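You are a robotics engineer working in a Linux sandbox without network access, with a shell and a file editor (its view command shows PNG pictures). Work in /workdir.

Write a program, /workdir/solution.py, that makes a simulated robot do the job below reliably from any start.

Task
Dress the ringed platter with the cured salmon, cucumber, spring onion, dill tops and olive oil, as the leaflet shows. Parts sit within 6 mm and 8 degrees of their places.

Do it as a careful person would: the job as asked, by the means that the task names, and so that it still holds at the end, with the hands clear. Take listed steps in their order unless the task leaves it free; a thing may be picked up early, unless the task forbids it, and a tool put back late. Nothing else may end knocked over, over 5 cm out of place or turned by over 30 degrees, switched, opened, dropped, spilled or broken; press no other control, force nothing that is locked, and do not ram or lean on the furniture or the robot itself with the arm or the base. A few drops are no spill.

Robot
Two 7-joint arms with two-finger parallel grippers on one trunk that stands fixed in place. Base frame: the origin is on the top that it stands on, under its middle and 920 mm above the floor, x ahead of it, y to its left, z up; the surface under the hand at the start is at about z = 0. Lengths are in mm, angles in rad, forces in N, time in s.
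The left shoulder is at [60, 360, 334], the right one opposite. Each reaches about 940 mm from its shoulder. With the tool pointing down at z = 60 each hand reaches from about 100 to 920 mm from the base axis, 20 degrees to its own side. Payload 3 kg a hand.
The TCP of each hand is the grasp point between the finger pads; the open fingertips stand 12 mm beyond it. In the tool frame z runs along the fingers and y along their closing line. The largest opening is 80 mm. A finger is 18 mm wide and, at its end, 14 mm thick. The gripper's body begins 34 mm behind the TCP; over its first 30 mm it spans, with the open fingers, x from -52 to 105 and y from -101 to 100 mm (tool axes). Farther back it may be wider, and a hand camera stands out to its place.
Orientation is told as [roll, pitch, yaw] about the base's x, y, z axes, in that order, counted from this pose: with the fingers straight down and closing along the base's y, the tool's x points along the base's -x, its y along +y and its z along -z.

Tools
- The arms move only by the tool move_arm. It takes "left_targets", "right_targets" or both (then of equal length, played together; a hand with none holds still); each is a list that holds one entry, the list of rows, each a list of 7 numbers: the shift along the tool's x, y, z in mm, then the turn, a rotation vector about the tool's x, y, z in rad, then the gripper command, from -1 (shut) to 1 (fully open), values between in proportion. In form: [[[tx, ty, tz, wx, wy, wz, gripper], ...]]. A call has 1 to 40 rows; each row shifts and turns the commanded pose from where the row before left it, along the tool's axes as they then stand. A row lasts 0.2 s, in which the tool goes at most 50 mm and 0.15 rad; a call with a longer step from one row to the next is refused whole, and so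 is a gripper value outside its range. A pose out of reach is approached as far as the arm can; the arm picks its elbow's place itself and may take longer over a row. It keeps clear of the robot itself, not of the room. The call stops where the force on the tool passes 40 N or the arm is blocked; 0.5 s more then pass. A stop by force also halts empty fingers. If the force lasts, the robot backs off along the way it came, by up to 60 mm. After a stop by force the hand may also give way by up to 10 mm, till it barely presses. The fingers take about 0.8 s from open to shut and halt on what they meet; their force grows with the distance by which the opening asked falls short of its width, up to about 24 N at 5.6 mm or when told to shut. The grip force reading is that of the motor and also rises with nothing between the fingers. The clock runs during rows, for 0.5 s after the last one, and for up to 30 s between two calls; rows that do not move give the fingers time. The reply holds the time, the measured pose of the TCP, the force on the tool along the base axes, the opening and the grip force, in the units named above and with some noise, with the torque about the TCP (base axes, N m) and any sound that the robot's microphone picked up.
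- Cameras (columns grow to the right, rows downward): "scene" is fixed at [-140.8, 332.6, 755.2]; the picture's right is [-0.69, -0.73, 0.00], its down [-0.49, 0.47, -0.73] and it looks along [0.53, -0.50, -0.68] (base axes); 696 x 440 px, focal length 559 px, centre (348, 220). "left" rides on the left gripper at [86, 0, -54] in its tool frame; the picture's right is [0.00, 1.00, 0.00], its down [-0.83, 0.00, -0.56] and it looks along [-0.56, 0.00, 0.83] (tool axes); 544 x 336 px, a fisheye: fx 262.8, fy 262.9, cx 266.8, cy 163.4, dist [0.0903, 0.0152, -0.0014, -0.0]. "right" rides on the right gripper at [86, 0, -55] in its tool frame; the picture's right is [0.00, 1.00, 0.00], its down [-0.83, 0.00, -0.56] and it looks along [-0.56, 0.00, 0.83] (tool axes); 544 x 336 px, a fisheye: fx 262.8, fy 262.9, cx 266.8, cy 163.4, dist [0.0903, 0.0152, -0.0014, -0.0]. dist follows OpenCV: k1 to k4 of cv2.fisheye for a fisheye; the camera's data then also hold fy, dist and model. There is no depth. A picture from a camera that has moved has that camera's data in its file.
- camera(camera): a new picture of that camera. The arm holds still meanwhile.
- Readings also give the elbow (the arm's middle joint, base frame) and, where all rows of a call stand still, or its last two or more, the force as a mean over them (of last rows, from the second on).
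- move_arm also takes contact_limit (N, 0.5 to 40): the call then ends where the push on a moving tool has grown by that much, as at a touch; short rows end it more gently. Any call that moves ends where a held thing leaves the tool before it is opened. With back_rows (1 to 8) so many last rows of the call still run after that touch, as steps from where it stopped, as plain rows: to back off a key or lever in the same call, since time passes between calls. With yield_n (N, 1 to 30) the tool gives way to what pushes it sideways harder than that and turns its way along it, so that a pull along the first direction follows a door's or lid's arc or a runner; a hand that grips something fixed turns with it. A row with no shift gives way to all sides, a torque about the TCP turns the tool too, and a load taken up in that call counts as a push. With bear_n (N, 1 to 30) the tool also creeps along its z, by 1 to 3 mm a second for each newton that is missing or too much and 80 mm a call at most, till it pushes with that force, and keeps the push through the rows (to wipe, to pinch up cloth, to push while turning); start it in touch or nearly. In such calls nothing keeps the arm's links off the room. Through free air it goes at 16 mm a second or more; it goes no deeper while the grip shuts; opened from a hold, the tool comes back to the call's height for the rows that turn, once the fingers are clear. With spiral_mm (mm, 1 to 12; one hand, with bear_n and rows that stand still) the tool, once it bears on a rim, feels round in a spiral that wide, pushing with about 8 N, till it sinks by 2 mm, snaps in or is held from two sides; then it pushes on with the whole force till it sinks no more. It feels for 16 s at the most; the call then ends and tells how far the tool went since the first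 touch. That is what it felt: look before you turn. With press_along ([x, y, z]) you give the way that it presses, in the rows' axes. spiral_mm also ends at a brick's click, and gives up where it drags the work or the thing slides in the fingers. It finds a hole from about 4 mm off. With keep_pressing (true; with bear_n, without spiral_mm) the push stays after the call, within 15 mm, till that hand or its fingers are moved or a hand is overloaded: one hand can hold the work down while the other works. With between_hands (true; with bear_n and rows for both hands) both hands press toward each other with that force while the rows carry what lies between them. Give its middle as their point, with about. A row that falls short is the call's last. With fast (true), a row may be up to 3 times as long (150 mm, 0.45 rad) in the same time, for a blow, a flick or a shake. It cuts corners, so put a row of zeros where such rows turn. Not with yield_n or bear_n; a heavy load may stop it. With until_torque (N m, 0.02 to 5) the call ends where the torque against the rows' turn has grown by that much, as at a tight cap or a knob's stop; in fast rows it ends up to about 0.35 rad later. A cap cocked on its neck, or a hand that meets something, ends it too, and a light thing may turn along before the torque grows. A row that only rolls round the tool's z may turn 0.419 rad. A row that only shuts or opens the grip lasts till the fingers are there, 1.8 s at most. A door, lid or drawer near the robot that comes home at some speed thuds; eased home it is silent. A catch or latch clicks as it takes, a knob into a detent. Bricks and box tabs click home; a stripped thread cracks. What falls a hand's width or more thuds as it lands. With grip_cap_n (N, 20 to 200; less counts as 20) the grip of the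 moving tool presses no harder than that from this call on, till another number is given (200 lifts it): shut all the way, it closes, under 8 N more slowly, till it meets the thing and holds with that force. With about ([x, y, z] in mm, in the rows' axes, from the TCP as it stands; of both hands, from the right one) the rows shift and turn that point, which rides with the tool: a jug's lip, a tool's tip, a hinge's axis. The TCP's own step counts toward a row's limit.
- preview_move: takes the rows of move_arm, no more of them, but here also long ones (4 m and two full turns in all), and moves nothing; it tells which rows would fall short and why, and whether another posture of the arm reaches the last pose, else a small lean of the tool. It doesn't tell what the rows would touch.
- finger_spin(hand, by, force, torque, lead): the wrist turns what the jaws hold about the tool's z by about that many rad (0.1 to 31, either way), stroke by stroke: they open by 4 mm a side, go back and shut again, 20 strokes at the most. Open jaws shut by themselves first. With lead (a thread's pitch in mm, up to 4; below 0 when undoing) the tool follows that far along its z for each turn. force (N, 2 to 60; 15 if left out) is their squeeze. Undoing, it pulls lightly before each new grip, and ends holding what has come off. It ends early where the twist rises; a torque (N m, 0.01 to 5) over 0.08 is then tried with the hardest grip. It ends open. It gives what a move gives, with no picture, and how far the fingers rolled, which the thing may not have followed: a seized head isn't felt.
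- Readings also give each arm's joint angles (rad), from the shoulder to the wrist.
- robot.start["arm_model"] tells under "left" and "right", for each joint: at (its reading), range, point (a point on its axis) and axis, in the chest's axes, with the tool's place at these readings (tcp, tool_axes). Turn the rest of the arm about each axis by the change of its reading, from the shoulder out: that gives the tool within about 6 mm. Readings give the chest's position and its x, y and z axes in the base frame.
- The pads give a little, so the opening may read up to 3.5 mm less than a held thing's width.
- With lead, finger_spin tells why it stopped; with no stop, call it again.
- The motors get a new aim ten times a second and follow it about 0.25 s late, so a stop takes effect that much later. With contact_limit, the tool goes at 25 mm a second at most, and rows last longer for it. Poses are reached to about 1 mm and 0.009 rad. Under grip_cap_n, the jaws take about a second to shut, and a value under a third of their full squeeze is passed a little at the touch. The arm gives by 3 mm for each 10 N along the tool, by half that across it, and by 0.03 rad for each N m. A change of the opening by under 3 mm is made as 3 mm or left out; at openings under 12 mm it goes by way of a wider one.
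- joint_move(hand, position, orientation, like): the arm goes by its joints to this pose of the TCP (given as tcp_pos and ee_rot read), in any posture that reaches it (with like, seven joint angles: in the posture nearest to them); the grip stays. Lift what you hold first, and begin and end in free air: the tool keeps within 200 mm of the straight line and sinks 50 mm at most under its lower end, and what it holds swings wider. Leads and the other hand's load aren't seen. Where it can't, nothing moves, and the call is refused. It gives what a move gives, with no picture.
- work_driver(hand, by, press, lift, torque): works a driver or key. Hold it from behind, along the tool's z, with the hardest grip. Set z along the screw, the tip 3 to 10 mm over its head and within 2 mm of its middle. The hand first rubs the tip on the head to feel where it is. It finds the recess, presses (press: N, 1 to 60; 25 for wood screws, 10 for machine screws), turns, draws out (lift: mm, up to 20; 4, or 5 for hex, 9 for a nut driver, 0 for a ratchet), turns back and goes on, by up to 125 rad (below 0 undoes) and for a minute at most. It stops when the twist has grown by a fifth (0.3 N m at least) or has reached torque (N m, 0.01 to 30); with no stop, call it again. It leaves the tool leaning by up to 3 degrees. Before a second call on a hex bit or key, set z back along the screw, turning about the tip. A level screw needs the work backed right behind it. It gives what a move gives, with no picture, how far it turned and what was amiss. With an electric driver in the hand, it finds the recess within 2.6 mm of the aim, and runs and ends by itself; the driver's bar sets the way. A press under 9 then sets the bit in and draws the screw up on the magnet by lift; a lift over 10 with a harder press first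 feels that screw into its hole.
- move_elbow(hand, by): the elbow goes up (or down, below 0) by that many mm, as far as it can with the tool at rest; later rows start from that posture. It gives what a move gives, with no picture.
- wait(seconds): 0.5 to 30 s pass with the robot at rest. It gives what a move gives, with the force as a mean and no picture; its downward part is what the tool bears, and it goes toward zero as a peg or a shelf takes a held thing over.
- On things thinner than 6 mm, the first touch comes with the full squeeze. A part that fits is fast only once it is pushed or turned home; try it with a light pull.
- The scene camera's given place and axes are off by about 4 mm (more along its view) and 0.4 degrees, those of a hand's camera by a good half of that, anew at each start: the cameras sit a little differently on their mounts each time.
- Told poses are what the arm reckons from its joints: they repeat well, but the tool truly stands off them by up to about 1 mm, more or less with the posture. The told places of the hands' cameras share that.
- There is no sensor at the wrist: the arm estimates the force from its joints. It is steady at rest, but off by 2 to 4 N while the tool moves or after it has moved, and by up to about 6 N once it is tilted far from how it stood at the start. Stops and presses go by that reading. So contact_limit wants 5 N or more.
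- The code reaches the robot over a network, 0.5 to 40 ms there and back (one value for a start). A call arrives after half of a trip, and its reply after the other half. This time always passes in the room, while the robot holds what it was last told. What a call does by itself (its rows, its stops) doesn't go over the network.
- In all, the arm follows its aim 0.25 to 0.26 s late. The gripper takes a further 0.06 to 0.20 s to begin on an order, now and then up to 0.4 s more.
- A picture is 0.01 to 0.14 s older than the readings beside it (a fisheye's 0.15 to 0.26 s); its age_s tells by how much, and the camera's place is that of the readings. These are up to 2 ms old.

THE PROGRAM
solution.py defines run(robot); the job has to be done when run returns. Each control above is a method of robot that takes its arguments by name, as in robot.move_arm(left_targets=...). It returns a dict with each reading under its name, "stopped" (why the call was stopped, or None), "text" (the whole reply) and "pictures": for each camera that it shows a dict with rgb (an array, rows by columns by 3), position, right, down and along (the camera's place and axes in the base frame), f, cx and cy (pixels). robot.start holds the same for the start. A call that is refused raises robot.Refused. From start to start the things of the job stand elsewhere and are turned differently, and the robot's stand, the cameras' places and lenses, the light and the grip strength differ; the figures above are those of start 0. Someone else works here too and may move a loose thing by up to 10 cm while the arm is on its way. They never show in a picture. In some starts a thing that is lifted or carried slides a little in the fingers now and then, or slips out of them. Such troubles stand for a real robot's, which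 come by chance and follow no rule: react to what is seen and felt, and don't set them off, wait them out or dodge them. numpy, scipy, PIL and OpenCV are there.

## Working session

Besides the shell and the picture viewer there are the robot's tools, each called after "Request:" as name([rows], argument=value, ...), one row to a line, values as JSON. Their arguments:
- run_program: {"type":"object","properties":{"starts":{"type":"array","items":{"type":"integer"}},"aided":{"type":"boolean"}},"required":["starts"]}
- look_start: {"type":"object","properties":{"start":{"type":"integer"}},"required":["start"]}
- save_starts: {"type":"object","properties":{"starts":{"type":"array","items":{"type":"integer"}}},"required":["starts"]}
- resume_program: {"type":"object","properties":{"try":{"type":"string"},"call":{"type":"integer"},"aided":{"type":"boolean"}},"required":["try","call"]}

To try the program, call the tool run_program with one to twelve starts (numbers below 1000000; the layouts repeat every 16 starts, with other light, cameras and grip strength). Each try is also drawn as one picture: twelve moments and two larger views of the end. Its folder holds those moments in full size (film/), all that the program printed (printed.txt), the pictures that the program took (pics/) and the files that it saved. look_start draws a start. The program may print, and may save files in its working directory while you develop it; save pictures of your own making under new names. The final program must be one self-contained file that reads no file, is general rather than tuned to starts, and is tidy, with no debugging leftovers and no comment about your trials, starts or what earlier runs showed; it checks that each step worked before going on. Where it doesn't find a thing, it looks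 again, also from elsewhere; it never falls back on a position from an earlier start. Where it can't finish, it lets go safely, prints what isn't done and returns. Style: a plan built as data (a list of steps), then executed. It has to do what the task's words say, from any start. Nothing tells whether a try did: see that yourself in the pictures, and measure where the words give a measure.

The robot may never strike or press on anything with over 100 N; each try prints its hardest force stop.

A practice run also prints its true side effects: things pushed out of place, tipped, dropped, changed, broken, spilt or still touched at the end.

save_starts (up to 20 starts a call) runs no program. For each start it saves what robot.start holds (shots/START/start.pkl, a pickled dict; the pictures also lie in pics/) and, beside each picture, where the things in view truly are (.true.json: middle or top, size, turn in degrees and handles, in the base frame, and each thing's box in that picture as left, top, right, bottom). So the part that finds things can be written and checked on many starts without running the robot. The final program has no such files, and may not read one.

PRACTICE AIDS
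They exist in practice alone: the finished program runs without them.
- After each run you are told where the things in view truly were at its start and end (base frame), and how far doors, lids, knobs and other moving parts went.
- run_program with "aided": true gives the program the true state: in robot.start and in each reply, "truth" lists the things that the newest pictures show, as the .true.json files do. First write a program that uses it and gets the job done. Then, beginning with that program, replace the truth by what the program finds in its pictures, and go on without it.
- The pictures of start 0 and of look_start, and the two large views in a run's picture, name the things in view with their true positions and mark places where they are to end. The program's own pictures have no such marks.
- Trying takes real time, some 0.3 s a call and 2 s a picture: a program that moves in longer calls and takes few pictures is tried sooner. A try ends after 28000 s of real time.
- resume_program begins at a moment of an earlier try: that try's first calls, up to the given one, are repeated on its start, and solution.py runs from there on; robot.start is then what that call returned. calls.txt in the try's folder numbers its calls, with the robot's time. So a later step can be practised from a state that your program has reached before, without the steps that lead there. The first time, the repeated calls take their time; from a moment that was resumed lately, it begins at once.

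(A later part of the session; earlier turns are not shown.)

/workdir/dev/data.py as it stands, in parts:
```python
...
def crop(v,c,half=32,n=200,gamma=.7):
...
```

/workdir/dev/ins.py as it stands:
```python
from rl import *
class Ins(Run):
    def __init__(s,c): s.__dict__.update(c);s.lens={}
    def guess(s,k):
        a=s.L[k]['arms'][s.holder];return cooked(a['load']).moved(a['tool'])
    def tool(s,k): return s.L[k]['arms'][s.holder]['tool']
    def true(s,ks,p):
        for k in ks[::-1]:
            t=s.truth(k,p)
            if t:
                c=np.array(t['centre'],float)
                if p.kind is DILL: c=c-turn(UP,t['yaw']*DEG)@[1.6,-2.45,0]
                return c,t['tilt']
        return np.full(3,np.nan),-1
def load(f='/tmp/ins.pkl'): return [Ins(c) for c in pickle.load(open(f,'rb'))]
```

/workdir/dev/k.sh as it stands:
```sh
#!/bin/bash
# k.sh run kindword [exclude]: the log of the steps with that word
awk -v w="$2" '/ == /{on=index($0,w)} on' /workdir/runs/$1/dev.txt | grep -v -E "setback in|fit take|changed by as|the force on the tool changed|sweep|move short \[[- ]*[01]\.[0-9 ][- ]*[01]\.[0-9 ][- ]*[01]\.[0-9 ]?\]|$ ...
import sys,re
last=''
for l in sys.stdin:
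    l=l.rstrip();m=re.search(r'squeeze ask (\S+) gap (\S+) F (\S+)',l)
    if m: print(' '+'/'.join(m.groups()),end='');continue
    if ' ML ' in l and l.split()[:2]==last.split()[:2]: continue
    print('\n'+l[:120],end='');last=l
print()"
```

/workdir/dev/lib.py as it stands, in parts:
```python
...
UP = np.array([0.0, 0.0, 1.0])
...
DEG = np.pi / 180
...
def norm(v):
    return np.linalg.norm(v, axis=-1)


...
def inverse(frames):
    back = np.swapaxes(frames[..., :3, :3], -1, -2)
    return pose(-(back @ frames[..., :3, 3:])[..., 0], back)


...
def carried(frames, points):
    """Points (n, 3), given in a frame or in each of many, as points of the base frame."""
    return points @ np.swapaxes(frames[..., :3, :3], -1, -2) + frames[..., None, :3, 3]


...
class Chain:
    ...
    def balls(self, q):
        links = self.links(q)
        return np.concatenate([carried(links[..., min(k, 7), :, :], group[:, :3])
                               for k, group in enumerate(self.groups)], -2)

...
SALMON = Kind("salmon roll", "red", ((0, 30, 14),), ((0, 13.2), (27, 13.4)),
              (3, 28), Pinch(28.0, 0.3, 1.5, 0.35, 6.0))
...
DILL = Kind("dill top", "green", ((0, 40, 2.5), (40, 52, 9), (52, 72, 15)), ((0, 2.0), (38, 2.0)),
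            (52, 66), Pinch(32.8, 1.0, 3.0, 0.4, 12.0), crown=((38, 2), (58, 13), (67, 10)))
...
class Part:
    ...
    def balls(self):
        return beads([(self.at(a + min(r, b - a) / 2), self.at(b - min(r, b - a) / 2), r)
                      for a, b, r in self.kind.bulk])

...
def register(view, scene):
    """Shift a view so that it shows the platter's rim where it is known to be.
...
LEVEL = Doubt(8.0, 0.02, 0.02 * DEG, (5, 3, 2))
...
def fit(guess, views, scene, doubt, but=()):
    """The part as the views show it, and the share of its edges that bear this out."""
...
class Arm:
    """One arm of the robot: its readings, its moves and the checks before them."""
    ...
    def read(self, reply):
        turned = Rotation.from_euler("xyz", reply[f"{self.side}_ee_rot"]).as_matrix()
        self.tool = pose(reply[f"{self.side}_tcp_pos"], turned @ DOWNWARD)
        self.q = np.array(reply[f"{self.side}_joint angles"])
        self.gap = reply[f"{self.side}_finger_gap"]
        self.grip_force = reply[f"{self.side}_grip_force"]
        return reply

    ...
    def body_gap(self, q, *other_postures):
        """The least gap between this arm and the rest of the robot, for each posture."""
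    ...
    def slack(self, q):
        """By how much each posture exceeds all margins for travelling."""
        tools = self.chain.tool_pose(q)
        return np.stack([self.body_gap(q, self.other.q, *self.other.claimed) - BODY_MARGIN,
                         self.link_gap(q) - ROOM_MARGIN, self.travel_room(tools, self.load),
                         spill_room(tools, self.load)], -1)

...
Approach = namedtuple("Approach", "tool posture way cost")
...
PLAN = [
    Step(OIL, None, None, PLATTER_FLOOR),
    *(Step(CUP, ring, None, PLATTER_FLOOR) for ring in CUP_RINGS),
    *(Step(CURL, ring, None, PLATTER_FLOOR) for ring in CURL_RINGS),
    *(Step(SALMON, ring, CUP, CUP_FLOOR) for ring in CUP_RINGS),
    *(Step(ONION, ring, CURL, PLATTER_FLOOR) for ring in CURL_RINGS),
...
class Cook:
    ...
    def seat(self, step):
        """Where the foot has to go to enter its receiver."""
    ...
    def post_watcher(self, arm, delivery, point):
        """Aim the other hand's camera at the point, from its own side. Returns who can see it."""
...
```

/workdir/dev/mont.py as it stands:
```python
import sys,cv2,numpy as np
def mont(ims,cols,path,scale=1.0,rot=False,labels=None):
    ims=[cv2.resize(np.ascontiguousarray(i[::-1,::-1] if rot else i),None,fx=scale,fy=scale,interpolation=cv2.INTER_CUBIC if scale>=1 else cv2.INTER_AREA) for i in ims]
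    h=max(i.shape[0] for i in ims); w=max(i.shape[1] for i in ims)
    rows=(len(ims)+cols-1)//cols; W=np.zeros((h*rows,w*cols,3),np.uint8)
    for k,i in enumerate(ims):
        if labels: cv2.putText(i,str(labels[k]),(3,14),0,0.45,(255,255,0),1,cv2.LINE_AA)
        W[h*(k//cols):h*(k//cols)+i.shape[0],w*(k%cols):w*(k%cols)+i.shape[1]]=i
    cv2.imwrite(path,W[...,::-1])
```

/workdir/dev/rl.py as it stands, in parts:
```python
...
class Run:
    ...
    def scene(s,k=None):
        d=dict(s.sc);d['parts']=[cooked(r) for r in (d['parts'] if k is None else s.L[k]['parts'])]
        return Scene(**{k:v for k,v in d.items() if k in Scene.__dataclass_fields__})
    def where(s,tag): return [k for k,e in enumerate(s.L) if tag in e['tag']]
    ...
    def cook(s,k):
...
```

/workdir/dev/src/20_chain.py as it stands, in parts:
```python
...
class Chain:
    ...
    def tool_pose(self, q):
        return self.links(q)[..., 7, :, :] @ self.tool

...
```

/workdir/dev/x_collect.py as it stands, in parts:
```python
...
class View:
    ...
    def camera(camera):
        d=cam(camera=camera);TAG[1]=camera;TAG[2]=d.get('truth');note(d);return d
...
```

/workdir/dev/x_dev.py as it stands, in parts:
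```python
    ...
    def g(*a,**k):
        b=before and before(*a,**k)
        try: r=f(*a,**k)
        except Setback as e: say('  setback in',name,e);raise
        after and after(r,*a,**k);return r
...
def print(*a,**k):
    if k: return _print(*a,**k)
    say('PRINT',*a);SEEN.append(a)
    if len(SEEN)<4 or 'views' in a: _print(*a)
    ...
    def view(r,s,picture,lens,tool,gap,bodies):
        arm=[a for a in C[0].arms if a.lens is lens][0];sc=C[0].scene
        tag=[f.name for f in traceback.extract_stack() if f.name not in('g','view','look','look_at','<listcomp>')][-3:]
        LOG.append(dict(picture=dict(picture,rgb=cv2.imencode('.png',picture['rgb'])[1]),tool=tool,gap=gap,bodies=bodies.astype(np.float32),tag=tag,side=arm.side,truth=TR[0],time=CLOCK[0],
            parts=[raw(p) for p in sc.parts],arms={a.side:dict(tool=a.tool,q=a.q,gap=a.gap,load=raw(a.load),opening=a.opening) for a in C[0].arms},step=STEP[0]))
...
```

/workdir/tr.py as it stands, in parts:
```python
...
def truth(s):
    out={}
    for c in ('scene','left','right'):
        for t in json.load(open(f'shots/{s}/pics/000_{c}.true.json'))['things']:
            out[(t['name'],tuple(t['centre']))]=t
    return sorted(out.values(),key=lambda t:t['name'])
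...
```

```bash
cd /workdir/dev; cat src/54_detect.py; grep -n "def register" -A32 src/50_counter.py; cat > t52.py <<'EOF'
from ins import *
E=[]
for n,I in enumerate(load()):
    ks=I.held[-1];g=I.guess(ks[0]);sc=I.scene(ks[0])
    s=min((p for p in sc.parts if p.kind is SALMON),key=lambda p:norm(p.middle-g.foot))
    c,T=I.true(I.held[-2],s);E.append(np.r_[(s.middle-c)[:2],(sc.platter[:2,3]-[t['centre'][:2] for t in I.L[ks[1]]['truth'] if 'platter' in t['name']][0])])
E=np.array(E);print(np.round(E.mean(0),2).tolist(),np.round(E.std(0),2).tolist());print(E[:,0]);print(E[:,1])
EOF
OMP_NUM_THREADS=1 python3 t52.py
```

```text
# ---------------------------------------------------------------- finding parts

VOXEL = 4.0
FAIR_AGREEMENT = 0.45


def carve(views, points, colour, scene):
    """How surely each point lies in something of the colour that is none of the known parts."""
    flat = points.reshape(-1, 3)
    hits, misses, open_ = np.zeros(len(flat)), np.zeros(len(flat)), np.arange(len(flat))
    for view in views:
        spots = view.project(flat[open_])
        shown = view.shows(flat[open_], spots)
        weight = sample(view.unexplained(scene), spots[shown])
        value = sample(cv2.dilate(view.mask(colour), np.ones((2, 2))), spots[shown] + 0.5)
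        hits[open_[shown]] += weight * value
        misses[open_[shown]] += weight * (1 - value)
        open_ = open_[misses[open_] < 3.5 + 2 * hits[open_]]
    return (hits / (hits + misses + 0.01) * ramp(hits, 1.0, 1.5)).reshape(points.shape[:-1])


def best_views(views, point, count=5):
    """Views that show the surroundings of the point from near by and from different sides."""
    around = point + circle(22, 0, 8)
    worth = np.array([view.shows(around).mean() ** 2 / view.pixel_size(point) for view in views])
    lines = np.array([view.eye - point for view in views])
    chosen = []
    while len(chosen) < count and worth.max() > 0.01:
        chosen.append(views[worth.argmax()])
        worth *= ramp(angle_between(lines, lines[worth.argmax()]), 0, 30 * DEG)
    return chosen


def face_colours(part, views, height, radii):
    """Colours on rings across the part at that height, from the view that faces them best."""
    outward = part.axis * np.sign(height - part.kind.height / 2)
    points = carried(part.frame, circle(np.array(radii)[:, None, None], height, 36))
    facing = [np.cos(angle_between(view.eye - part.middle, outward)) * view.shows(points).mean()
              for view in views]
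    view = views[np.argmax(facing)]
    return sample(view.rgb, view.project(points)) * 100 / view.lens.white


def paleness(part, views):
    """How pale the green on top of the part is: a cup's cut face is, a curl's skin is not."""
    r, g, b = np.moveaxis(face_colours(part, views, 25, (15, 17, 19, 21)), -1, 0)
    return np.median((b / (g + 5) * (b < 0.9 * g)).max(0))


def turned_round(part):
    return Part(part.kind, part.at(part.kind.outline[-1][0]), -part.axis)


def flat_end_down(part, views):
    """A lying salmon roll, with its foot at the end that is smooth."""
    roughness = [np.log(face_colours(part, views, height, (7, 9, 11))[..., 0] + 6).std()
                 for height, _ in part.kind.outline]
    return part if roughness[0] < roughness[1] else turned_round(part)


def drooping(part, views, scene, but):
    """A dill top in the rack, leaning to the side to which its head spreads."""
    sides = unit(np.cross(UP, [view.eye - part.middle for view in views]))
    steps, offsets = np.arange(-22, 23), []
    for view, side in zip(views, sides):
        points = part.at(np.arange(45, 95)[:, None, None]) + steps[:, None] * side
        green = sample(view.mask("green") * view.unexplained(scene, but), view.project(points))
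        offsets.append((green @ steps).sum() / (green.sum() + 1))
    axis = unit(UP + 3 * DEG * unit(np.linalg.lstsq(sides, offsets, rcond=0.1)[0]))
    return Part(part.kind, part.at(28) - 28 * axis, axis)


def settled(part, views, scene, but=()):
    """A part that seems to stand level or in the rack, taken as standing exactly so."""
    if part.kind.slender:
        if part.tilt < 25 * DEG:
            foot = np.r_[part.middle[:2], RACK_FLOOR]
            if scene.rack_distance(foot[None])[0] < 0:
                part = fit(Part(part.kind, foot, UP), views, scene, SOCKETED, but)[0]
                return drooping(part, views, scene, but) if part.kind is DILL else part
        return part
    ground = scene.support(part.foot[None])[0]
    ends = np.array([part.foot, part.at(part.kind.height)])
    lying = np.r_[part.middle[:2], ground + part.kind.outline[0][1]]
    if abs(part.axis[2]) < 0.2 and norm(part.middle - lying) < 4 and not np.ptp(scene.support(ends)):
        axis = unit(part.axis * [1, 1, 0])
        return Part(part.kind, lying - axis * part.kind.height / 2, axis)
    level = np.ptp(scene.support(part.foot + circle(0.3 * part.kind.radius, 0, 8))) == 0
    if part.tilt > (10 if level else 6) * DEG or abs(part.foot[2] - ground) > 3.5:
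        return part
    if scene.support(part.foot + circle(part.kind.radius - 2, 0, 16)).max() > ground:
        return part
    return fit(Part(part.kind, np.r_[part.middle[:2], ground], UP), views, scene, LEVEL, but)[0]


def round_part_at(middle, kind, views, scene):
    """The best account of a round part at about that place, and how well it agrees."""
    def attempt(kind, axis):
        return fit(Part(kind, middle - axis * kind.height / 2, axis), views, scene, ROUGH)

    part, agreement = attempt(kind, UP)
    if kind is CURL:
        cup, as_cup = attempt(CUP, UP)
        if paleness(part, views) + as_cup - agreement > 0.22:
            part, agreement = cup, as_cup
    if kind is SALMON or part.kind is CURL and agreement < 0.55:
        lying = max((attempt(kind, axis) for axis in circle(1.0, 0, 8)[:4]), key=lambda f: f[1])
        if lying[1] > agreement + 0.04:
            part, agreement = lying
    if part.tilt > 130 * DEG:
        part = turned_round(part)
    return part, agreement


def find_round_parts(views, scene, points, kind):
    """Enter in the scene the parts of the kind's colour and size that it lacks."""
    filled = carve(views, points, kind.colour, scene) * scene.may_hold_part(points)
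    sides = np.array([1.25 * kind.radius, 1.25 * kind.radius, 4 if kind is OIL else 16]) / VOXEL
    if kind is OIL:
        sides[:2] = 4
    solid = ndimage.uniform_filter(filled, sides.round()) > 0.68
    score = ndimage.gaussian_filter(filled, kind.radius / VOXEL / 2, mode="constant") * solid
    raised = points[..., 2] - scene.support(points[:, :, :1]) - kind.height / 2
    score *= np.where(np.abs(raised) < 6, 2, 1)
    while score.max() > 0:
        index = np.unravel_index(score.argmax(), score.shape)
        middle = points[index] - UP * (raised[index] if abs(raised[index]) < 6 else 0)
        score *= norm((points - middle) * [1, 1, 0.4]) > 1.3 * kind.radius
        part, agreement = round_part_at(middle, kind, best_views(views, middle), scene)
        if agreement > FAIR_AGREEMENT and scene.has_room_for(part):
            scene.parts.append(part)


def longest_streak(filled, points):
    """The two ends of the best filled straight line of voxels, or None."""
    seeds = np.argwhere(filled > 0.6)
    if not len(seeds):
        return None
    seeds = seeds[::1 + len(seeds) // 1500]
    rise = (np.arange(300) + 0.5) / 300
    ways = heading(2.4 * np.arange(300)) * np.sqrt(1 - rise ** 2)[:, None] + rise[:, None] * UP
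    soft = 0.7 * filled + 0.3 * ndimage.gaussian_filter(filled, 1.0)

    def along(seed, way, steps):
        index = seed[..., None, :] + way[..., None, :] * steps[:, None]
        return ndimage.map_coordinates(soft, np.moveaxis(index, -1, 0), order=1)

    score = along(seeds[:, None], ways, np.linspace(-6.5, 6.5, 10)).mean(-1)
    k, j = np.unravel_index(score.argmax(), score.shape)
    if score[k, j] < 0.33:
        return None
    steps = np.arange(0, 14, 0.5)
    ends = [sign * steps[np.cumsum(along(seeds[k], sign * ways[j], steps) - 0.3).argmax()]
            for sign in (-1, 1)]
    return [points[tuple(seeds[k])] + VOXEL * end * ways[j] for end in ends]


def find_parts_in_rack(views, scene, points):
    """Enter in the scene the parts in the holes of the rack that it lacks."""
    for foot in carried(scene.rack, np.array([(x, 0, RACK_FLOOR) for x in RACK_HOLES])):
        stalk = foot + circle(1.5, 0, 4) + UP * np.arange(26, 56, 3)[:, None, None]
        if (norm(points[..., 0, :] - foot).min() < 10 and scene.has_room_for(Part(ONION, foot, UP))
                and carve(views, stalk, "green", scene).mean() > 0.5):
            near = best_views(views, foot + 40 * UP)
            guesses = [fit(Part(kind, foot, UP), near, scene, SOCKETED)[0] for kind in (ONION, DILL)]
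            cover = overlaps(guesses, near, scene)
            if cover.max() > 0.25:
                scene.parts.append(guesses[cover.argmax()])


def find_slender_parts(views, scene, points):
    """Enter in the scene the onion brushes and dill tops that it lacks."""
    filled = carve(views, points, "green", scene) * scene.may_hold_part(points)
    while (ends := longest_streak(filled, points)) is not None:
        middle, axis = np.mean(ends, 0), unit(ends[1] - ends[0] + 1e-3 * UP)
        near = best_views(views, middle)
        guesses = [Part(kind, head - way * (kind.height + 1), way) for kind in (ONION, DILL)
                   for head, way in zip(ends, (-axis, axis))]
        guesses = [fit(guess, near, scene, ROUGH)[0] for guess in guesses]
        guesses = [replace(guess, foot=guess.at(shift)) for guess in guesses
                   for shift in range(-32, 25, 4)]
        cover = overlaps(guesses, near, scene)
        part, agreement = fit(guesses[cover.argmax()], near, scene, CLOSE)
        streak = Part(ONION, middle - axis * ONION.height / 2, axis)
        filled *= streak.distance(points) > 1
        if agreement > FAIR_AGREEMENT and scene.has_room_for(part):
            scene.parts.append(part)
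            left = filled > 0.1
            filled[left] = carve(views, points[left], "green", scene)


def find_parts(views, scene, low, high):
    """Enter in the scene all parts between two corners of the counter that it lacks."""
    points = np.stack(np.mgrid[low[0]:high[0]:VOXEL, low[1]:high[1]:VOXEL, 2:96:VOXEL], -1)
    known = len(scene.parts)
    for kind in (CURL, SALMON, OIL):
        find_round_parts(views, scene, points, kind)
    if scene.rack is not None:
        find_parts_in_rack(views, scene, points)
    find_slender_parts(views, scene, points)
    for part in scene.parts[known:]:
        measure(part, views, scene)
    for part in scene.parts[known:][::-1]:
        if not scene.has_room_for(part):
            scene.parts.remove(part)


def is_gone(part, views, scene):
    """Whether a view has a free sight of where the part was, and does not show it there."""
    if part.kind.slender:
        core = np.array([part.at(h) for h in np.linspace(4, 0.85 * part.kind.height, 16)])
    else:
        height = part.kind.outline[0][0] + 3 if part.kind is OIL else 0.75 * part.kind.height
        core = carried(part.frame, circle(0.55 * part.kind.radius, height, 16))
    shares = []
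    for view in views:
        free = view.shows(core) & ~scene.hides(core, view.eye, [part])
        if free.sum() > 5:
            mask = cv2.dilate(view.mask(part.kind.colour), np.ones((5, 5)))
            shares.append(sample(mask, view.project(core[free])).mean())
    return bool(shares) and np.mean(shares) < 0.6


def measure(part, views, scene):
    """Bring a part of the scene up to date, and tell whether the views bear it out."""
    views = best_views(views, part.middle)
    found, agreement = fit(part, views, scene, CLOSE, [part])
    if agreement < FAIR_AGREEMENT:
        return False
    found = settled(found, views, scene, [part])
    part.foot, part.axis = found.foot, found.axis
    return True


def measure_seated(part, views, scene):
    """The same for a part that was set into another; a slender one can only tip in its hole."""
    if is_gone(part, views, scene):
        return False
    if part.kind is DILL:  # too little of its stem is left in sight to be measured
        return True
    found, agreement = fit(part, views, scene, LEVEL, [part])
    needed = 0.3 if part.kind is OIL else FAIR_AGREEMENT  # its rim hardly shows against white
    if agreement < needed:
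        return False
    if part.kind.slender:
        part.axis = unit(found.at(part.kind.outline[-1][0] - 4) - part.foot)
    else:
        part.foot = found.foot
    return True
67:def register(view, scene):
68-    """Shift a view so that it shows the platter's rim where it is known to be.
69-
70-    Returns the shift, which is how far the hand truly stands off, or None if the rim is not there.
71-    """
72-    middle, total = scene.platter[:3, 3], np.zeros(3)
73-    for reach in (5, 3):
74-        outward, edge, normals = rim_edges(view, middle - total, scene.platter_radius, reach)
75-        points = middle + PLATTER_RIM * UP + scene.platter_radius * outward
76-        clear = ~scene.hides(points, view.eye)
77-
78-        def misses(shift):
79-            across = ((view.project(points - shift) - edge) * normals).sum(-1)
80-            return np.r_[across[clear], shift]
81-
82-        found = least_squares(misses, total, loss="cauchy", f_scale=0.7)
83-        if (np.abs(found.fun) < 1).sum() < 18:
84-            return None
85-        total = found.x
86-    view.told = shifted(view.told, total)
87-    return total
88-
89-
90-def platter_white(views, middle):
91-    points = middle + circle(np.array([10, 55, 68, 80])[:, None, None], PLATTER_FLOOR, 36)
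92-    colours = [sample(view.rgb, view.project(points))[view.shows(points)] for view in views]
93-    return np.median(np.vstack(colours), 0)
94-
95-
96-def best_rectangle(evidence, middle):
97-    """Frame and sides of the rectangle round `middle` that takes in the most of a map."""
98-    step, half = 2.0, 130
99-    grid = np.moveaxis(step * np.mgrid[-half:half + 1, -half:half + 1, :1], 0, -1)[:, :, 0]
[-0.42, -0.08, -0.07, -0.04] [0.76, 0.76, 0.23, 0.37]
[-0.6  1.  -0.2 -0.4 -1.1 -0.3  0.2 -0.3 -1.7 -0.  -0.3  1.   1.  -0.4 -1.3  0.2 -0.6 -0.  -1.3  0.1 -0.2 -0.9  0.6  0.1 -0.6 -0.9 -0.9  0.8 -1.2 -0.9 -0.5 -1.7  0.6 -2.3 -0.3 -0.8 -0.6 -0.4 -0.8
 -0.1 -0.4  0.3 -0.2 -0.2 -1.1 -0.2 -1.1 -0.7 -0.  -0.3 -0.6  0.1 -1.1 -1.7 -1.7 -0.4  0.3 -0.7  0.2  1.1 -0.4 -1.1  1.2 -1.  -0.8  0.4 -0.6 -0.   0.3 -0.5 -2.5]
[-1.1 -0.8  1.   1.  -0.5 -1.2  0.7 -0.9 -0.3  0.9  0.4  0.5 -1.1  0.  -0.7  0.6 -0.2  0.3  0.8 -0.6  0.3  0.  -0.7 -0.7  0.2 -1.   0.1  0.1 -0.3 -0.1 -0.8 -0.3 -0.1  2.4 -1.2  0.  -1.   0.6  0.2
 -1.2  0.5 -0.4 -0.2 -0.2  0.2 -1.4 -0.3 -0.4  0.4  1.4  0.1 -0.6 -0.  -0.2  0.4 -1.3  0.  -1.3  0.5 -0.7  0.8 -0.3 -0.8  1.1  1.3  0.3  0.6  0.1 -0.1 -1.4  0.6]
```

```bash
cd /workdir/dev; cat > t52.py <<'EOF'
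from ins import *
np.set_printoptions(precision=2)
E=[];Y=[];G=[]
for n,I in enumerate(load()):
    ks=I.held[0];g=I.guess(ks[0]);sc=I.scene(ks[0])
    s=min((p for p in sc.parts if p.kind is SALMON),key=lambda p:norm(p.middle-g.foot))
    t=I.truth(ks[1],s) or I.truth(ks[0],s);c=np.array(t['centre'])
    V=[I.view(k) for k in ks];[register(v,sc) for v in V];sc.parts.append(g)
    row=[s.middle-c]+[fit(s,W,sc,LEVEL,[s])[0].middle-c for W in (V,V[:1],V[1:])]
    E.append([r[0]+1j*r[1] for r in row]);Y.append(np.exp(1j*t['yaw']*DEG))
    d,T=I.true(I.after,Part(DILL,s.foot,UP));t=I.truth(I.after[-1],s) or I.truth(I.after[0],s);td=I.truth(I.after[-1],Part(DILL,s.foot,UP))
    if 0<=T<=6 and td: r=d-t['centre'];G.append((r[0]+1j*r[1],np.exp(1j*t['yaw']*DEG),np.exp(1j*td['yaw']*DEG)))
print(t)
E=np.array(E);A=np.c_[np.ones(len(Y)),Y]
for i,n in enumerate(('prior','both','holder','watcher')):
    b=np.linalg.lstsq(A,E[:,i],rcond=None)[0];r=E[:,i]-A@b;print(n,b,E[:,i].real.std().round(2),E[:,i].imag.std().round(2),r.real.std().round(2),r.imag.std().round(2))
G=np.array(G);b=np.linalg.lstsq(G[:,1:],G[:,0],rcond=None)[0];print(b,np.abs(b),np.angle(b)/DEG,np.abs(G[:,0]).mean(),np.abs(G[:,0]).std(),np.abs(G[:,0]-b[0]*G[:,1]).std())
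EOF
OMP_NUM_THREADS=1 python3 t52.py
```

```text
Traceback (most recent call last):
  File "/workdir/dev/t52.py", line 11, in <module>
    d,T=I.true(I.after,Part(DILL,s.foot,UP));t=I.truth(I.after[-1],s) or I.truth(I.after[0],s);td=I.truth(I.after[-1],Part(DILL,s.foot,UP))
                                                       ~~~~~~~^^^^
IndexError: list index out of range
```

```bash
cd /workdir/dev; sed -i 's/^    d,T=I.true(I.after/    if not I.after: continue\n    d,T=I.true(I.after/' t52.py; OMP_NUM_THREADS=1 python3 t52.py
```

```text
{'name': 'salmon roll', 'centre': [317.0, -178.0, 33.0], 'size': [29.0, 28.0, 30.0], 'yaw': 69.0, 'tilt': 0, 'foot_top_z': [18.0, 48.0]}
prior [-0.34-0.14j -0.28+0.54j] 0.84 1.03 0.76 0.91
both [-0.33+0.01j -0.2 +0.57j] 0.85 0.81 0.77 0.66
holder [-0.97+0.33j -0.16+0.54j] 1.26 1.05 1.2 0.97
watcher [ 0.78-1.06j -0.25+0.59j] 1.3 1.83 1.27 1.73
[-0.16+0.05j  2.85+0.03j] [0.17 2.85] [164.4    0.66] 3.0068228296965516 0.4502257076181382 0.4484286810309901
```

```bash
cd /workdir/dev; ./k.sh 055_start145 "dill top on ring 1" | head -14; grep -n -B6 -A3 "STOP.*passed\|STOP.* N" ../runs/055_start150/dev.txt | grep -v "changed by" | tail -14 | cut -c1-200; grep -n "STOP" ../runs/055_start150/dev.txt | grep -v "changed by" | head; cat > t53.py <<'EOF'
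from rl import *
ims=[];labs=[]
for n,ks,c in (('055_start145',None,(360,-115,30)),('055_start151',[284,285,286,304],(330,-175,40))):
    r=Run(n)
    for k in ks or r.where('search_round')[:4]:
        im,to=crop(r.view(k),np.array(c,float),90,330);ims.append(im);labs.append(str(k))
mont(ims,4,'../v/a.png',labels=labs)
EOF
OMP_NUM_THREADS=1 python3 t53.py
```

```text
v158 == the dill top on ring 1
v161 inspect top [513. -204.2 9.7] t78 | err [1. -1.2 3.7] T78
v161 plan left Seat cost 3.7 lean 24 axis -54 h 58 off 4 w 32.8 31.8/31.9/0.0 31.2/31.2/0.4 30.7/31.2/0.3 30.1/30.8/1.5 29.7/30.4/2.8
v164 ML [-2. 0.9 0.7] 3 deg a0.88 top [419.5 -120.5 110.5] t3 | err [0.5 -3.5 1.5] T2
v166 ML [-0.5 -0.3 3.7] 1 deg a0.86 top [420.3 -120.6 97. ] t1 | err [0.3 -3.6 5. ] T1
v168 ML [-0.4 -0.1 3.3] 1 deg a0.85 top [420.3 -119.9 96.5] t0 | err [0.3 -2.9 8.5] T1
v170 ML [0.3 0.3 0.9] 1 deg a0.86 top [420.2 -120.5 94.1] t0 | err [0.2 -3.5 9.1] T2
v172 ML [1.6 -1.2 0. ] 1 deg a0.71 top [421.4 -120.5 78.8] t1 | err [1.4 -2.5 8.8] T2
v172 lowered d T1
v173 GONE top [417.8 -121.1 52.8] t0 has_grip
v173 P ring 1: it has slipped out of the fingers
v174 GONE top [419.3 -120.5 117.9] t5 has_grip
v177 GONE top [420.3 -120.8 54. ] t0 measure_seated
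223-  1326 v190 squeeze ask 31.8 gap 31.4 F 0.0
224-  1328 v190 squeeze ask 31.2 gap 31.4 F 0.1
225-  1330 v190 squeeze ask 30.7 gap 30.9 F 1.2
226-  1332 v190 squeeze ask 30.3 gap 30.5 F 1.8
227-  1334 v190 squeeze ask 29.9 gap 30.4 F 2.6
228-  1337 v190 move short [ 0.7 -0.8  0.2] F 2.1
229:  1353 v190   STOP joint_move ght hand): the force on the tool passed its limit at 58 N (the r
230-  1353 v190   setback in travel the left arm stopped (right hand): the force on the tool passed its limit at 58 N (the readings are from after the stop); the commanded pose is now the measured one
231-  1357 v192  fit measure_load moved [ 0.2 -0.6 -0.2] 1 deg a0.84  top [ 316.2 -264.   108.4] t1 | err [ 2.2 -0.   0.4] T2 [-0.1  0.7  0.5] [ 0.7 -0.1 -0.2]
232-  1362 v194  fit measure_load moved [ 0.1 -0.2  0.7] 2 deg a0.84  top [ 318.7 -259.5   92.2] t2 | err [2.7 0.5 1.2] T1 [-0.1  1.1  0.5] [ 0.7 -0.  -0.2]
100:   657 v103   STOP move_arm row 1 (right hand): the held thing left the tool; the commanded 
229:  1353 v190   STOP joint_move ght hand): the force on the tool passed its limit at 58 N (the r
```

View /workdir/v/a.png

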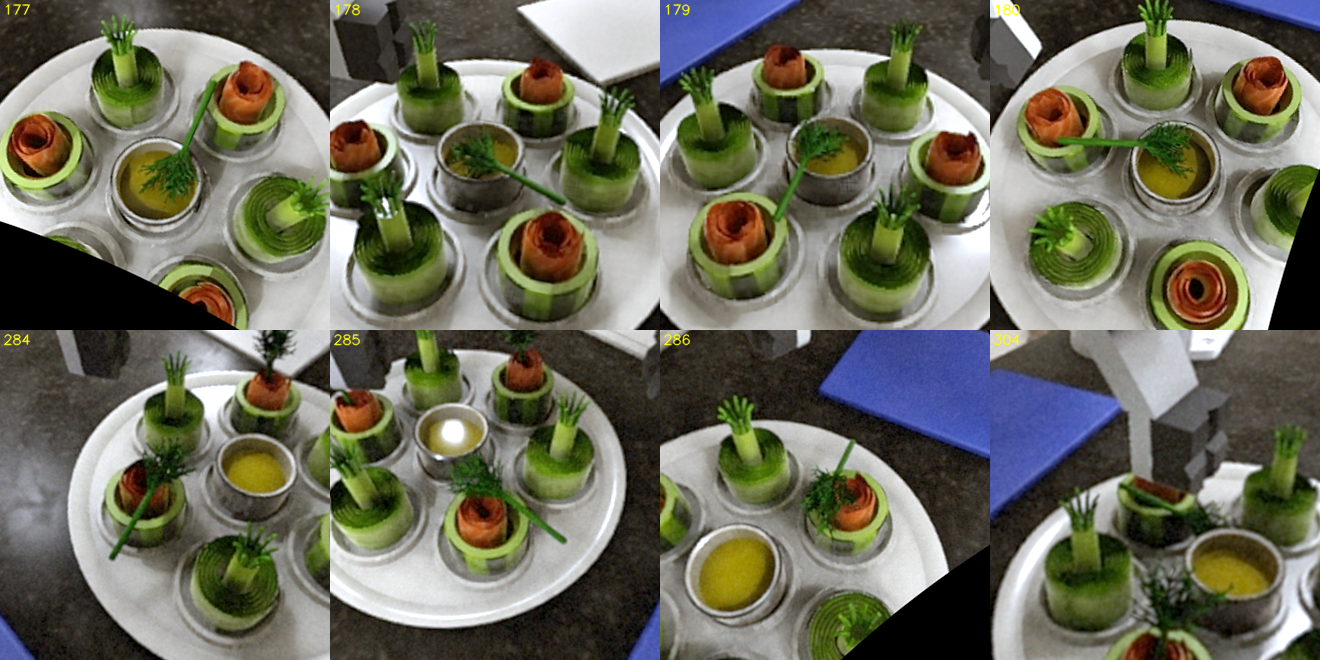

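```bash
cd /workdir/dev; ls ../runs/055_start150 | head -20; grep -n -E " 13(3[7-9]|4[0-9]|5[0-8])(\.| )" ../runs/055_start150/calls.txt | cut -c1-330 | head -20; cat > t54.py <<'EOF'
from rl import *
np.set_printoptions(precision=2)
r=Run('055_start150')
for k in (189,190,191):
    for s,a in r.L[k]['arms'].items(): print(k,s,a['q'],a['tool'][:3,3],a['tool'][:3,2])
EOF
python3 t54.py; cat src/20_chain.py | head -75
```

```text
calls.txt
dev.txt
film
film.png
log.pkl
log_070.pkl
log_140.pkl
log_210.pkl
pics
printed.txt
solution.py
1022:1022 1337.3 s move_arm
1023:1023 1342.2 s joint_move
1024:1024 1345.5 s joint_move
1025:1025 1350.3 s joint_move
1026:1026 1351.8 s joint_move
1027:1027 1353.2 s joint_move
1028:1028 1355.0 s joint_move
1029:1029 1356.1 s wait
1030:1030 1356.1 s camera
1031:1031 1357.2 s wait
1032:1032 1357.2 s camera
1033:1033 1358.7 s move_arm
189 right [-0.35  0.17 -0.2   2.69  2.41  0.41  0.37] [ 387.7 -568.4   73.1] [ 0.59 -0.08 -0.8 ]
189 left [-0.8  -0.55  0.    2.3   0.    1.35 -0.  ] [335.  642.4 455.8] [ 0.03  0.03 -1.  ]
190 right [ 0.14  0.04  0.16  2.61  0.08  1.22 -3.07] [ 320.3 -263.3  133.2] [-0.66 -0.13 -0.74]
190 left [ 1.02  0.35  0.32  2.26 -0.31  0.29  0.19] [ 177.8 -220.4  148.2] [ 0.05 -0.27 -0.96]
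191 right [ 0.14  0.04  0.16  2.61  0.08  1.22 -3.07] [ 320.3 -263.3  133.2] [-0.66 -0.13 -0.74]
191 left [ 1.02  0.35  0.32  2.26 -0.3   0.28  0.19] [ 178.1 -220.2  148.1] [ 0.05 -0.27 -0.96]
# ---------------------------------------------------------------- the robot's body

STRETCHED = np.array([0, 0, 0, 0, 0, np.pi, 0])

# Capsules of each link of the right arm, stretched upward, measured from its shoulder.
LINK_CAPSULES = [
    [((0, 0, -334), (0, 0, -260), 72), ((-95, 40, -334), (-95, -40, -334), 60),
     ((-45, 38, -300), (-45, -38, -300), 55)],
    [((0, 0, -220), (0, 0, -150), 58), ((0, 0, -150), (0, -70, 0), 57),
     ((0, -82, 0), (0, 0, 0), 58)],
    [((0, 0, 0), (0, 82, 0), 58), ((0, 70, 0), (0, 0, 150), 57)],
    [((0, 0, 190), (0, 0, 245), 57), ((0, 0, 245), (82, 60, 316), 56)],
    [((82, 0, 316), (82, -62, 316), 55), ((82, -60, 316), (0, 0, 395), 55)],
    [((0, 0, 400), (0, 0, 480), 57), ((0, 30, 510), (0, 85, 600), 38),
     ((0, 85, 600), (0, 90, 680), 38), ((0, 80, 700), (0, 0, 700), 50)],
    [((0, 0, 700), (88, 0, 700), 48), ((88, 0, 738), (88, 0, 670), 46)],
    [((88, 0, 660), (88, 0, 620), 45)],
]
# Capsules of the right hand in its tool frame: body, wrist handle, camera, bracket, cable.
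HAND_CAPSULES = [
    ((0, -78, -56), (0, 78, -56), 26), ((0, -78, -84), (0, 78, -84), 28),
    ((0, -25, -122), (0, -62, -122), 27), ((90, -6, -61), (90, 6, -61), 22),
    ((30, 0, -104), (76, 0, -72), 16), ((-37, 0, -50), (-37, 0, -100), 16),
]
# Sections of a finger: z in the tool frame, half its width, its thickness.
FINGER_SECTIONS = [(12, 9, 14), (5, 9, 15), (-3, 9, 16), (-11, 10, 22), (-20, 10, 27),
                   (-30, 10, 28)]
FINGER = np.array([(x * half, y * thick, z) for z, half, thick in FINGER_SECTIONS
                   for x in (-1, 0, 1) for y in (0, 0.5, 1)])
MAST = beads([((-85, 0, 0), (-95, 0, 1000), 48), ((-60, 0, 120), (40, 0, 120), 52),
              ((0, 0, 0), (0, 0, 60), 60)])


def finger_points(gap):
    """Points that fill the two fingers, in the tool frame."""
    points = FINGER + [0, gap / 2, 0]
    return np.vstack([points, points * [1, -1, 1]])


class Chain:
    """Kinematics and bulk of one arm. Methods take many postures or poses at once."""

    def __init__(self, model, chest):
        self.low, self.high = np.array(model["range"]).T
        self.axes, self.points = unit(model["axis"]), np.array(model["point"]) + chest
        self.rest = np.array(model["at"])
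        axes = Rotation.from_matrix(np.array(model["tool_axes"]).T).as_matrix()
        links = self.links(STRETCHED)
        self.axes = (links[:7, :3, :3] @ self.axes[..., None])[..., 0].round()
        self.points = carried(links[:7], self.points[:, None])[:, 0]
        self.tool = links[7] @ pose(np.array(model["tcp"]) + chest, axes)
        self.rest = STRETCHED
        self.signs = self.axes.sum(1)
        self.shoulder = self.points[0]
        mirror = np.array([1, -np.sign(self.shoulder[1]), 1, 1])
        groups = [beads(group) * mirror + [*self.shoulder, 0] for group in LINK_CAPSULES]
        self.hand = beads(HAND_CAPSULES) * mirror
        fingers = [((0, -26, 2), (0, 26, 2), 13), ((0, -40, -20), (0, 40, -20), 14)]
        hand = beads(HAND_CAPSULES + fingers) * mirror
        groups.append(np.c_[carried(self.tool, hand[:, :3]), hand[:, 3]])
        self.groups = groups
        self.owner = np.concatenate([[k] * len(group) for k, group in enumerate(groups)])
        self.radii = np.concatenate(groups)[:, 3]

    def joint(self, k, angle):
        rotation = turn(self.axes[k], angle - self.rest[k])
        return pose(self.points[k] - rotation @ self.points[k], rotation)

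    def links(self, q):
        frames = [np.broadcast_to(np.eye(4), q.shape[:-1] + (4, 4))]
        for k in range(7):
            frames.append(frames[-1] @ self.joint(k, q[..., k]))
        return np.stack(frames, -3)

    def tool_pose(self, q):
```

```bash
cd /workdir/dev; sed -n 75,150p src/20_chain.py; cat > t54.py <<'EOF'
from rl import *
np.set_printoptions(precision=2)
r=Run('055_start150')
c=r.cook(190);R,L=c.arms;import sim
L.read(L.robot.put('left',r.L[189]['arms']['left']['q']))
step=PLAN[r.L[190]['step']];seat=c.seat(step)
d=Approach(None,R.q,UP*55,0)
def jm(s,q,h=3):
    qs=np.linspace(s.q,q,12);print('jm',q,s.chain.tool_pose(q)[:3,3].round(),s.body_gap(qs,R.q).round());s.read(s.robot.put(s.side,q))
Arm.joint_move=jm
c.post_watcher(R,d,seat.foot+(seat.depth+10)*UP)
print(r.L[190]['arms']['right']['tool'][:3,3],seat.foot)
EOF
python3 t54.py
```

```text
    def tool_pose(self, q):
        return self.links(q)[..., 7, :, :] @ self.tool

    def balls(self, q):
        links = self.links(q)
        return np.concatenate([carried(links[..., min(k, 7), :, :], group[:, :3])
                               for k, group in enumerate(self.groups)], -2)

    def leeway(self, q):
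        """How far the joint nearest to an end of its range is from it."""
        return np.minimum(q - self.low, self.high - q).min(-1)

    def own_gap(self, balls):
        """The least gap between links of this arm that can meet."""
        gaps = []
        for near, far in ((self.owner <= 2, self.owner >= 5), (self.owner == 5, self.owner == 8)):
            gaps.append(ball_gap(balls[..., near, :], self.radii[near],
                                 balls[..., far, :], self.radii[far]))
        return np.minimum(gaps[0], gaps[1] + 15)

    def postures(self, targets):
        """All postures that reach each target, for a range of the last joint's angle.

        Returns the postures and, for each, the number of its target.
        """
        shoulder, elbow, wrist = self.shoulder, self.points[3], self.points[4]
        q7 = np.linspace(self.low[6] + 0.1, self.high[6] - 0.1, 72)
        link6 = targets[:, None] @ inverse(self.tool) @ inverse(self.joint(6, q7))
        seen = carried(inverse(link6), shoulder[None])[..., 0, :] - wrist
        upper, lower = shoulder - elbow, wrist - elbow
        cosine = (upper @ upper + lower @ lower - norm(seen) ** 2) / (2 * norm(upper) * norm(lower))
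        q4 = 2 * np.pi - angle_between(upper, lower) - np.arccos(np.clip(cosine, -1, 1))
        wanted = carried(self.joint(3, -q4), shoulder[None])[..., 0, :] - wrist
        ratio = wanted[..., 2] / np.maximum(np.hypot(seen[..., 0], seen[..., 2]), 1e-9)
        reached = (np.abs(cosine) < 0.985) & (np.abs(ratio) < 1)
        found = []
        for bend in (-1, 1):
            a6 = bend * np.arccos(np.clip(ratio, -1, 1)) - np.arctan2(seen[..., 0], seen[..., 2])
            r6 = turn(self.axes[5], a6)
            bent = (r6 @ seen[..., None])[..., 0]
            a5 = np.arctan2(wanted[..., 1], wanted[..., 0]) - np.arctan2(bent[..., 1], bent[..., 0])
            r = link6[..., :3, :3] @ np.swapaxes(turn(self.axes[3], q4) @ turn(UP, a5) @ r6, -1, -2)
            for way in (-1, 1):
                found.append(np.stack([
                    self.signs[0] * np.arctan2(way * r[..., 1, 2], way * r[..., 0, 2]),
                    way * np.arccos(np.clip(r[..., 2, 2], -1, 1)),
                    self.signs[2] * np.arctan2(way * r[..., 2, 1], -way * r[..., 2, 0]),
                    q4, self.signs[4] * a5, a6 + np.pi, q7 + 0 * q4], -1))
        middle = (self.low + self.high) / 2
        q = (np.stack(found, 2) - middle + np.pi) % (2 * np.pi) - np.pi + middle
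        valid = reached[..., None] & (self.leeway(q) > 0.04)
        return q[valid], np.nonzero(valid)[0]

    def follow(self, q, shift, steps):
        """The postures on a straight move of the tool, by the least motion of the joints.

        Returns them as (n, steps + 1, 7), and whether each move stays within reach.
        """
        start = self.tool_pose(q)
        track, good = [q], np.ones(len(q), bool)
        for k in range(1, steps + 1):
            aim = shifted(start, shift * k / steps)
            for _ in range(3):
                links = self.links(q)
                tool = links[:, 7] @ self.tool
                axes = (links[:, :7, :3, :3] @ self.axes[..., None])[..., 0]
                arms = tool[:, None, :3, 3] - carried(links[:, :7], self.points[:, None])[:, :, 0]
                columns = np.concatenate([np.cross(axes, arms) / 1000, axes], -1)
                twist = np.cross(tool[:, :3, :3], aim[:, :3, :3], axis=1).sum(-1) / 2
                error = np.concatenate([(aim - tool)[:, :3, 3] / 1000, twist], -1)
                square = np.swapaxes(columns, 1, 2) @ columns + 1e-5 * np.eye(6)
                q = q + (columns @ np.linalg.solve(square, error[..., None]))[..., 0]
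            rate = np.abs(q - track[-1]).max(-1) * steps / np.maximum(norm(shift), 1)
            good &= (norm(error) < 1e-3) & (self.leeway(q) > 0.04) & (rate < 0.014)
            track.append(q)
        return np.stack(track, 1), good
jm [ 0.3 -0.2 -0.   2.4 -0.   0.7  0. ] [569. 215. 338.] [50. 52. 56. 61. 63. 63. 63. 63. 63. 62. 62. 62.]
jm [ 0.9  0.   0.1  2.6 -0.2  0.3  0.2] [314. -46. 176.] [62. 62. 62. 62. 61. 61. 61. 61. 61. 60. 60. 60.]
jm [ 1.1  0.2  0.1  2.5 -0.2  0.2  0.3] [ 253. -141.  163.] [60. 60. 59. 58. 54. 51. 49. 48. 47. 48. 46. 46.]
[ 320.3 -263.3  133.2] [ 319.4 -259.6   18. ]
```

```bash
cd /workdir/dev; cat >> t54.py <<'EOF'
a,b=L.chain.balls(L.q),R.chain.balls(R.q)
G=norm(a[:,None]-b)-L.chain.radii[:,None]-R.chain.radii
for f in np.argsort(G.ravel())[:40:5]:
    i,j=np.unravel_index(f,G.shape);print(G[i,j].round(),L.chain.owner[i],carried(inverse(L.tool),a[i][None]).round(),L.chain.radii[i],R.chain.owner[j],carried(inverse(R.tool),b[j][None]).round(),R.chain.radii[j])
print(L.tool,L.q)
EOF
python3 t54.py | tail -13; cat > ../solution.py <<'EOF'
import cv2
def run(robot):
    s=robot.start;print(s['text'][:1200])
    for c in ('scene','left','right'):
        cv2.imwrite(f'my_{c}.png',robot.camera(camera=c)['pictures'][c]['rgb'][...,::-1])
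EOF
```

```text
[ 320.3 -263.3  133.2] [ 319.4 -259.6   18. ]
46.0 8 [[ -0.  40. -20.]] 14.0 8 [[  0. -78. -56.]] 26.0
50.0 8 [[-0. 17.  2.]] 13.0 8 [[  0. -78. -56.]] 26.0
52.0 8 [[ -0.  78. -56.]] 26.0 8 [[  0. -78. -56.]] 26.0
56.0 8 [[ -0.  40. -20.]] 14.0 8 [[  0. -78. -84.]] 28.0
60.0 8 [[ -0.  31. -20.]] 14.0 8 [[  0. -78. -84.]] 28.0
62.0 8 [[ -0.  78. -84.]] 28.0 8 [[  0. -78. -84.]] 28.0
63.0 8 [[-37.   0. -60.]] 16.0 8 [[  0. -78. -84.]] 28.0
65.0 8 [[ -0.  -4. -20.]] 14.0 8 [[  0. -78. -56.]] 26.0
[[  -0.5    0.9    0.1  252.5]
 [   0.8    0.5   -0.2 -141.4]
 [  -0.3    0.    -1.   163.1]
 [   0.     0.     0.     1. ]] [ 1.1  0.2  0.1  2.5 -0.2  0.2  0.3]
```

Request:
resume_program(try="055_start150", call=1027)

```text
start 150: the program ran to its end; ended at 1345 s after 3 calls; force stops 0; side effects: bites dill0 is still touched; picture: runs/056_start150/film.png
truly, at the start (base frame, mm): ringed platter middle [350.0, -320.0, 7.0], turned -90.0 degrees; cucumber cup middle [193.0, -296.0, 13.0], turned -80.0 degrees; salmon roll middle [304.0, -565.0, 23.0], turned 128.0 degrees; dill top middle [425.0, -144.0, 6.0], turned -48.0 degrees; cucumber ribbon curl middle [357.0, -138.0, 14.0], turned -79.0 degrees; spring onion brush middle [509.0, -48.0, 37.0], turned -89.0 degrees; cucumber cup middle [173.0, -83.0, 19.0], turned 103.0 degrees; salmon roll middle [186.0, -406.0, 15.0], turned -117.0 degrees; dill top middle [433.0, -51.0, 6.0], turned 95.0 degrees; cucumber ribbon curl middle [342.0, -58.0, 14.0], turned 106.0 degrees; spring onion brush middle [510.0, -112.0, 37.0], turned -89.0 degrees; cucumber cup middle [174.0, -162.0, 20.0], turned -74.0 degrees; salmon roll middle [495.0, -596.0, 15.0], turned -75.0 degrees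; dill top middle [527.0, -269.0, 6.0], turned 154.0 degrees; cucumber ribbon curl middle [273.0, -169.0, 22.0], turned 50.0 degrees; spring onion brush middle [511.0, -176.0, 37.0], turned -89.0 degrees
truly, at the end (base frame, mm): ringed platter middle [350.0, -320.0, 7.0], turned -90.0 degrees; cucumber cup middle [420.0, -319.0, 22.0], turned -76.0 degrees; salmon roll middle [319.0, -260.0, 33.0], turned 47.0 degrees; dill top middle [317.0, -259.0, 110.0], turned -141.0 degrees; cucumber ribbon curl middle [385.0, -261.0, 23.0], turned -109.0 degrees; spring onion brush middle [384.0, -379.0, 41.0], turned -100.0 degrees; cucumber cup middle [318.0, -378.0, 22.0], turned 108.0 degrees; salmon roll middle [421.0, -321.0, 33.0], turned -41.0 degrees; dill top middle [433.0, -51.0, 6.0], turned 95.0 degrees; cucumber ribbon curl middle [384.0, -379.0, 23.0], turned 87.0 degrees; spring onion brush middle [281.0, -320.0, 41.0], turned -112.0 degrees; cucumber cup middle [318.0, -260.0, 22.0], turned -84.0 degrees; salmon roll middle [319.0, -377.0, 33.0], turned -156.0 degrees; dill top middle [417.0, -323.0, 54.0], turned -131.0 degrees; cucumber ribbon curl middle [282.0, -320.0, 23.0], turned 17.0 degrees; spring onion brush middle [385.0, -261.0, 41.0], turned -108.0 degrees
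time: 1345.0
left_tcp_pos: [234.8, -187.0, 148.4]
left_ee_rot: [0.002, -0.281, -0.696]
left_ft_force: [1.0, -0.9, -0.6]
left_moment: [0.19, 0.19, -0.03]
left_finger_gap: 80.0
left_grip_force: 0.1
left_joint angles: [1.196, 0.293, 0.058, 2.278, -0.473, 0.367, 0.977]
left_elbow: [117.9, 200.1, 613.0]
right_tcp_pos: [323.8, -258.0, 135.1]
right_ee_rot: [0.004, -0.724, -2.972]
right_ft_force: [3.1, 1.8, -1.6]
right_moment: [-0.17, 0.42, -0.08]
right_finger_gap: 30.6
right_grip_force: 2.5
right_joint angles: [0.161, 0.044, 0.152, 2.599, 0.091, 1.22, -3.061]
right_elbow: [151.9, -332.0, 646.0]
chest position: [0.2, -0.2, 334.0]
chest axes: [[1.0, 0.0, 0.0], [0.0, 1.0, 0.0], [0.0, 0.0, 1.0]]
```

```bash
cd /workdir/runs/056_start150; python3 -c "
import cv2,numpy as np
a,b,c=[cv2.imread(f'my_{n}.png') for n in ('scene','left','right')]
o=np.zeros((672,696+544,3),np.uint8);o[:440,:696]=a;o[:336,696:]=b;o[336:,696:]=c;cv2.imwrite('/workdir/v/a.png',o)"; tail -5 calls.txt; cd ../../dev; cat >> t54.py <<'EOF'
print('---')
R.q=np.array([0.161, 0.044, 0.152, 2.599, 0.091, 1.22, -3.061]);q=np.array([1.196, 0.293, 0.058, 2.278, -0.473, 0.367, 0.977])
print(L.body_gap(q,R.q),L.slack(q[None]),R.chain.low,R.chain.high)
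EOF
python3 t54.py | sed -n '/---/,$p'
```

```text
1026 1342.8 s joint_move
1027 1345.0 s joint_move
1028 1345.1 s camera
1029 1345.1 s camera
1030 1345.2 s camera
---
36.86364764763995 [[  3.9 150.9  86.  180. ]] [-2.9 -1.7 -2.9  0.1 -2.9 -0.6 -3.6] [2.9 1.7 2.9 3.  2.9 3.1 2.1]
```

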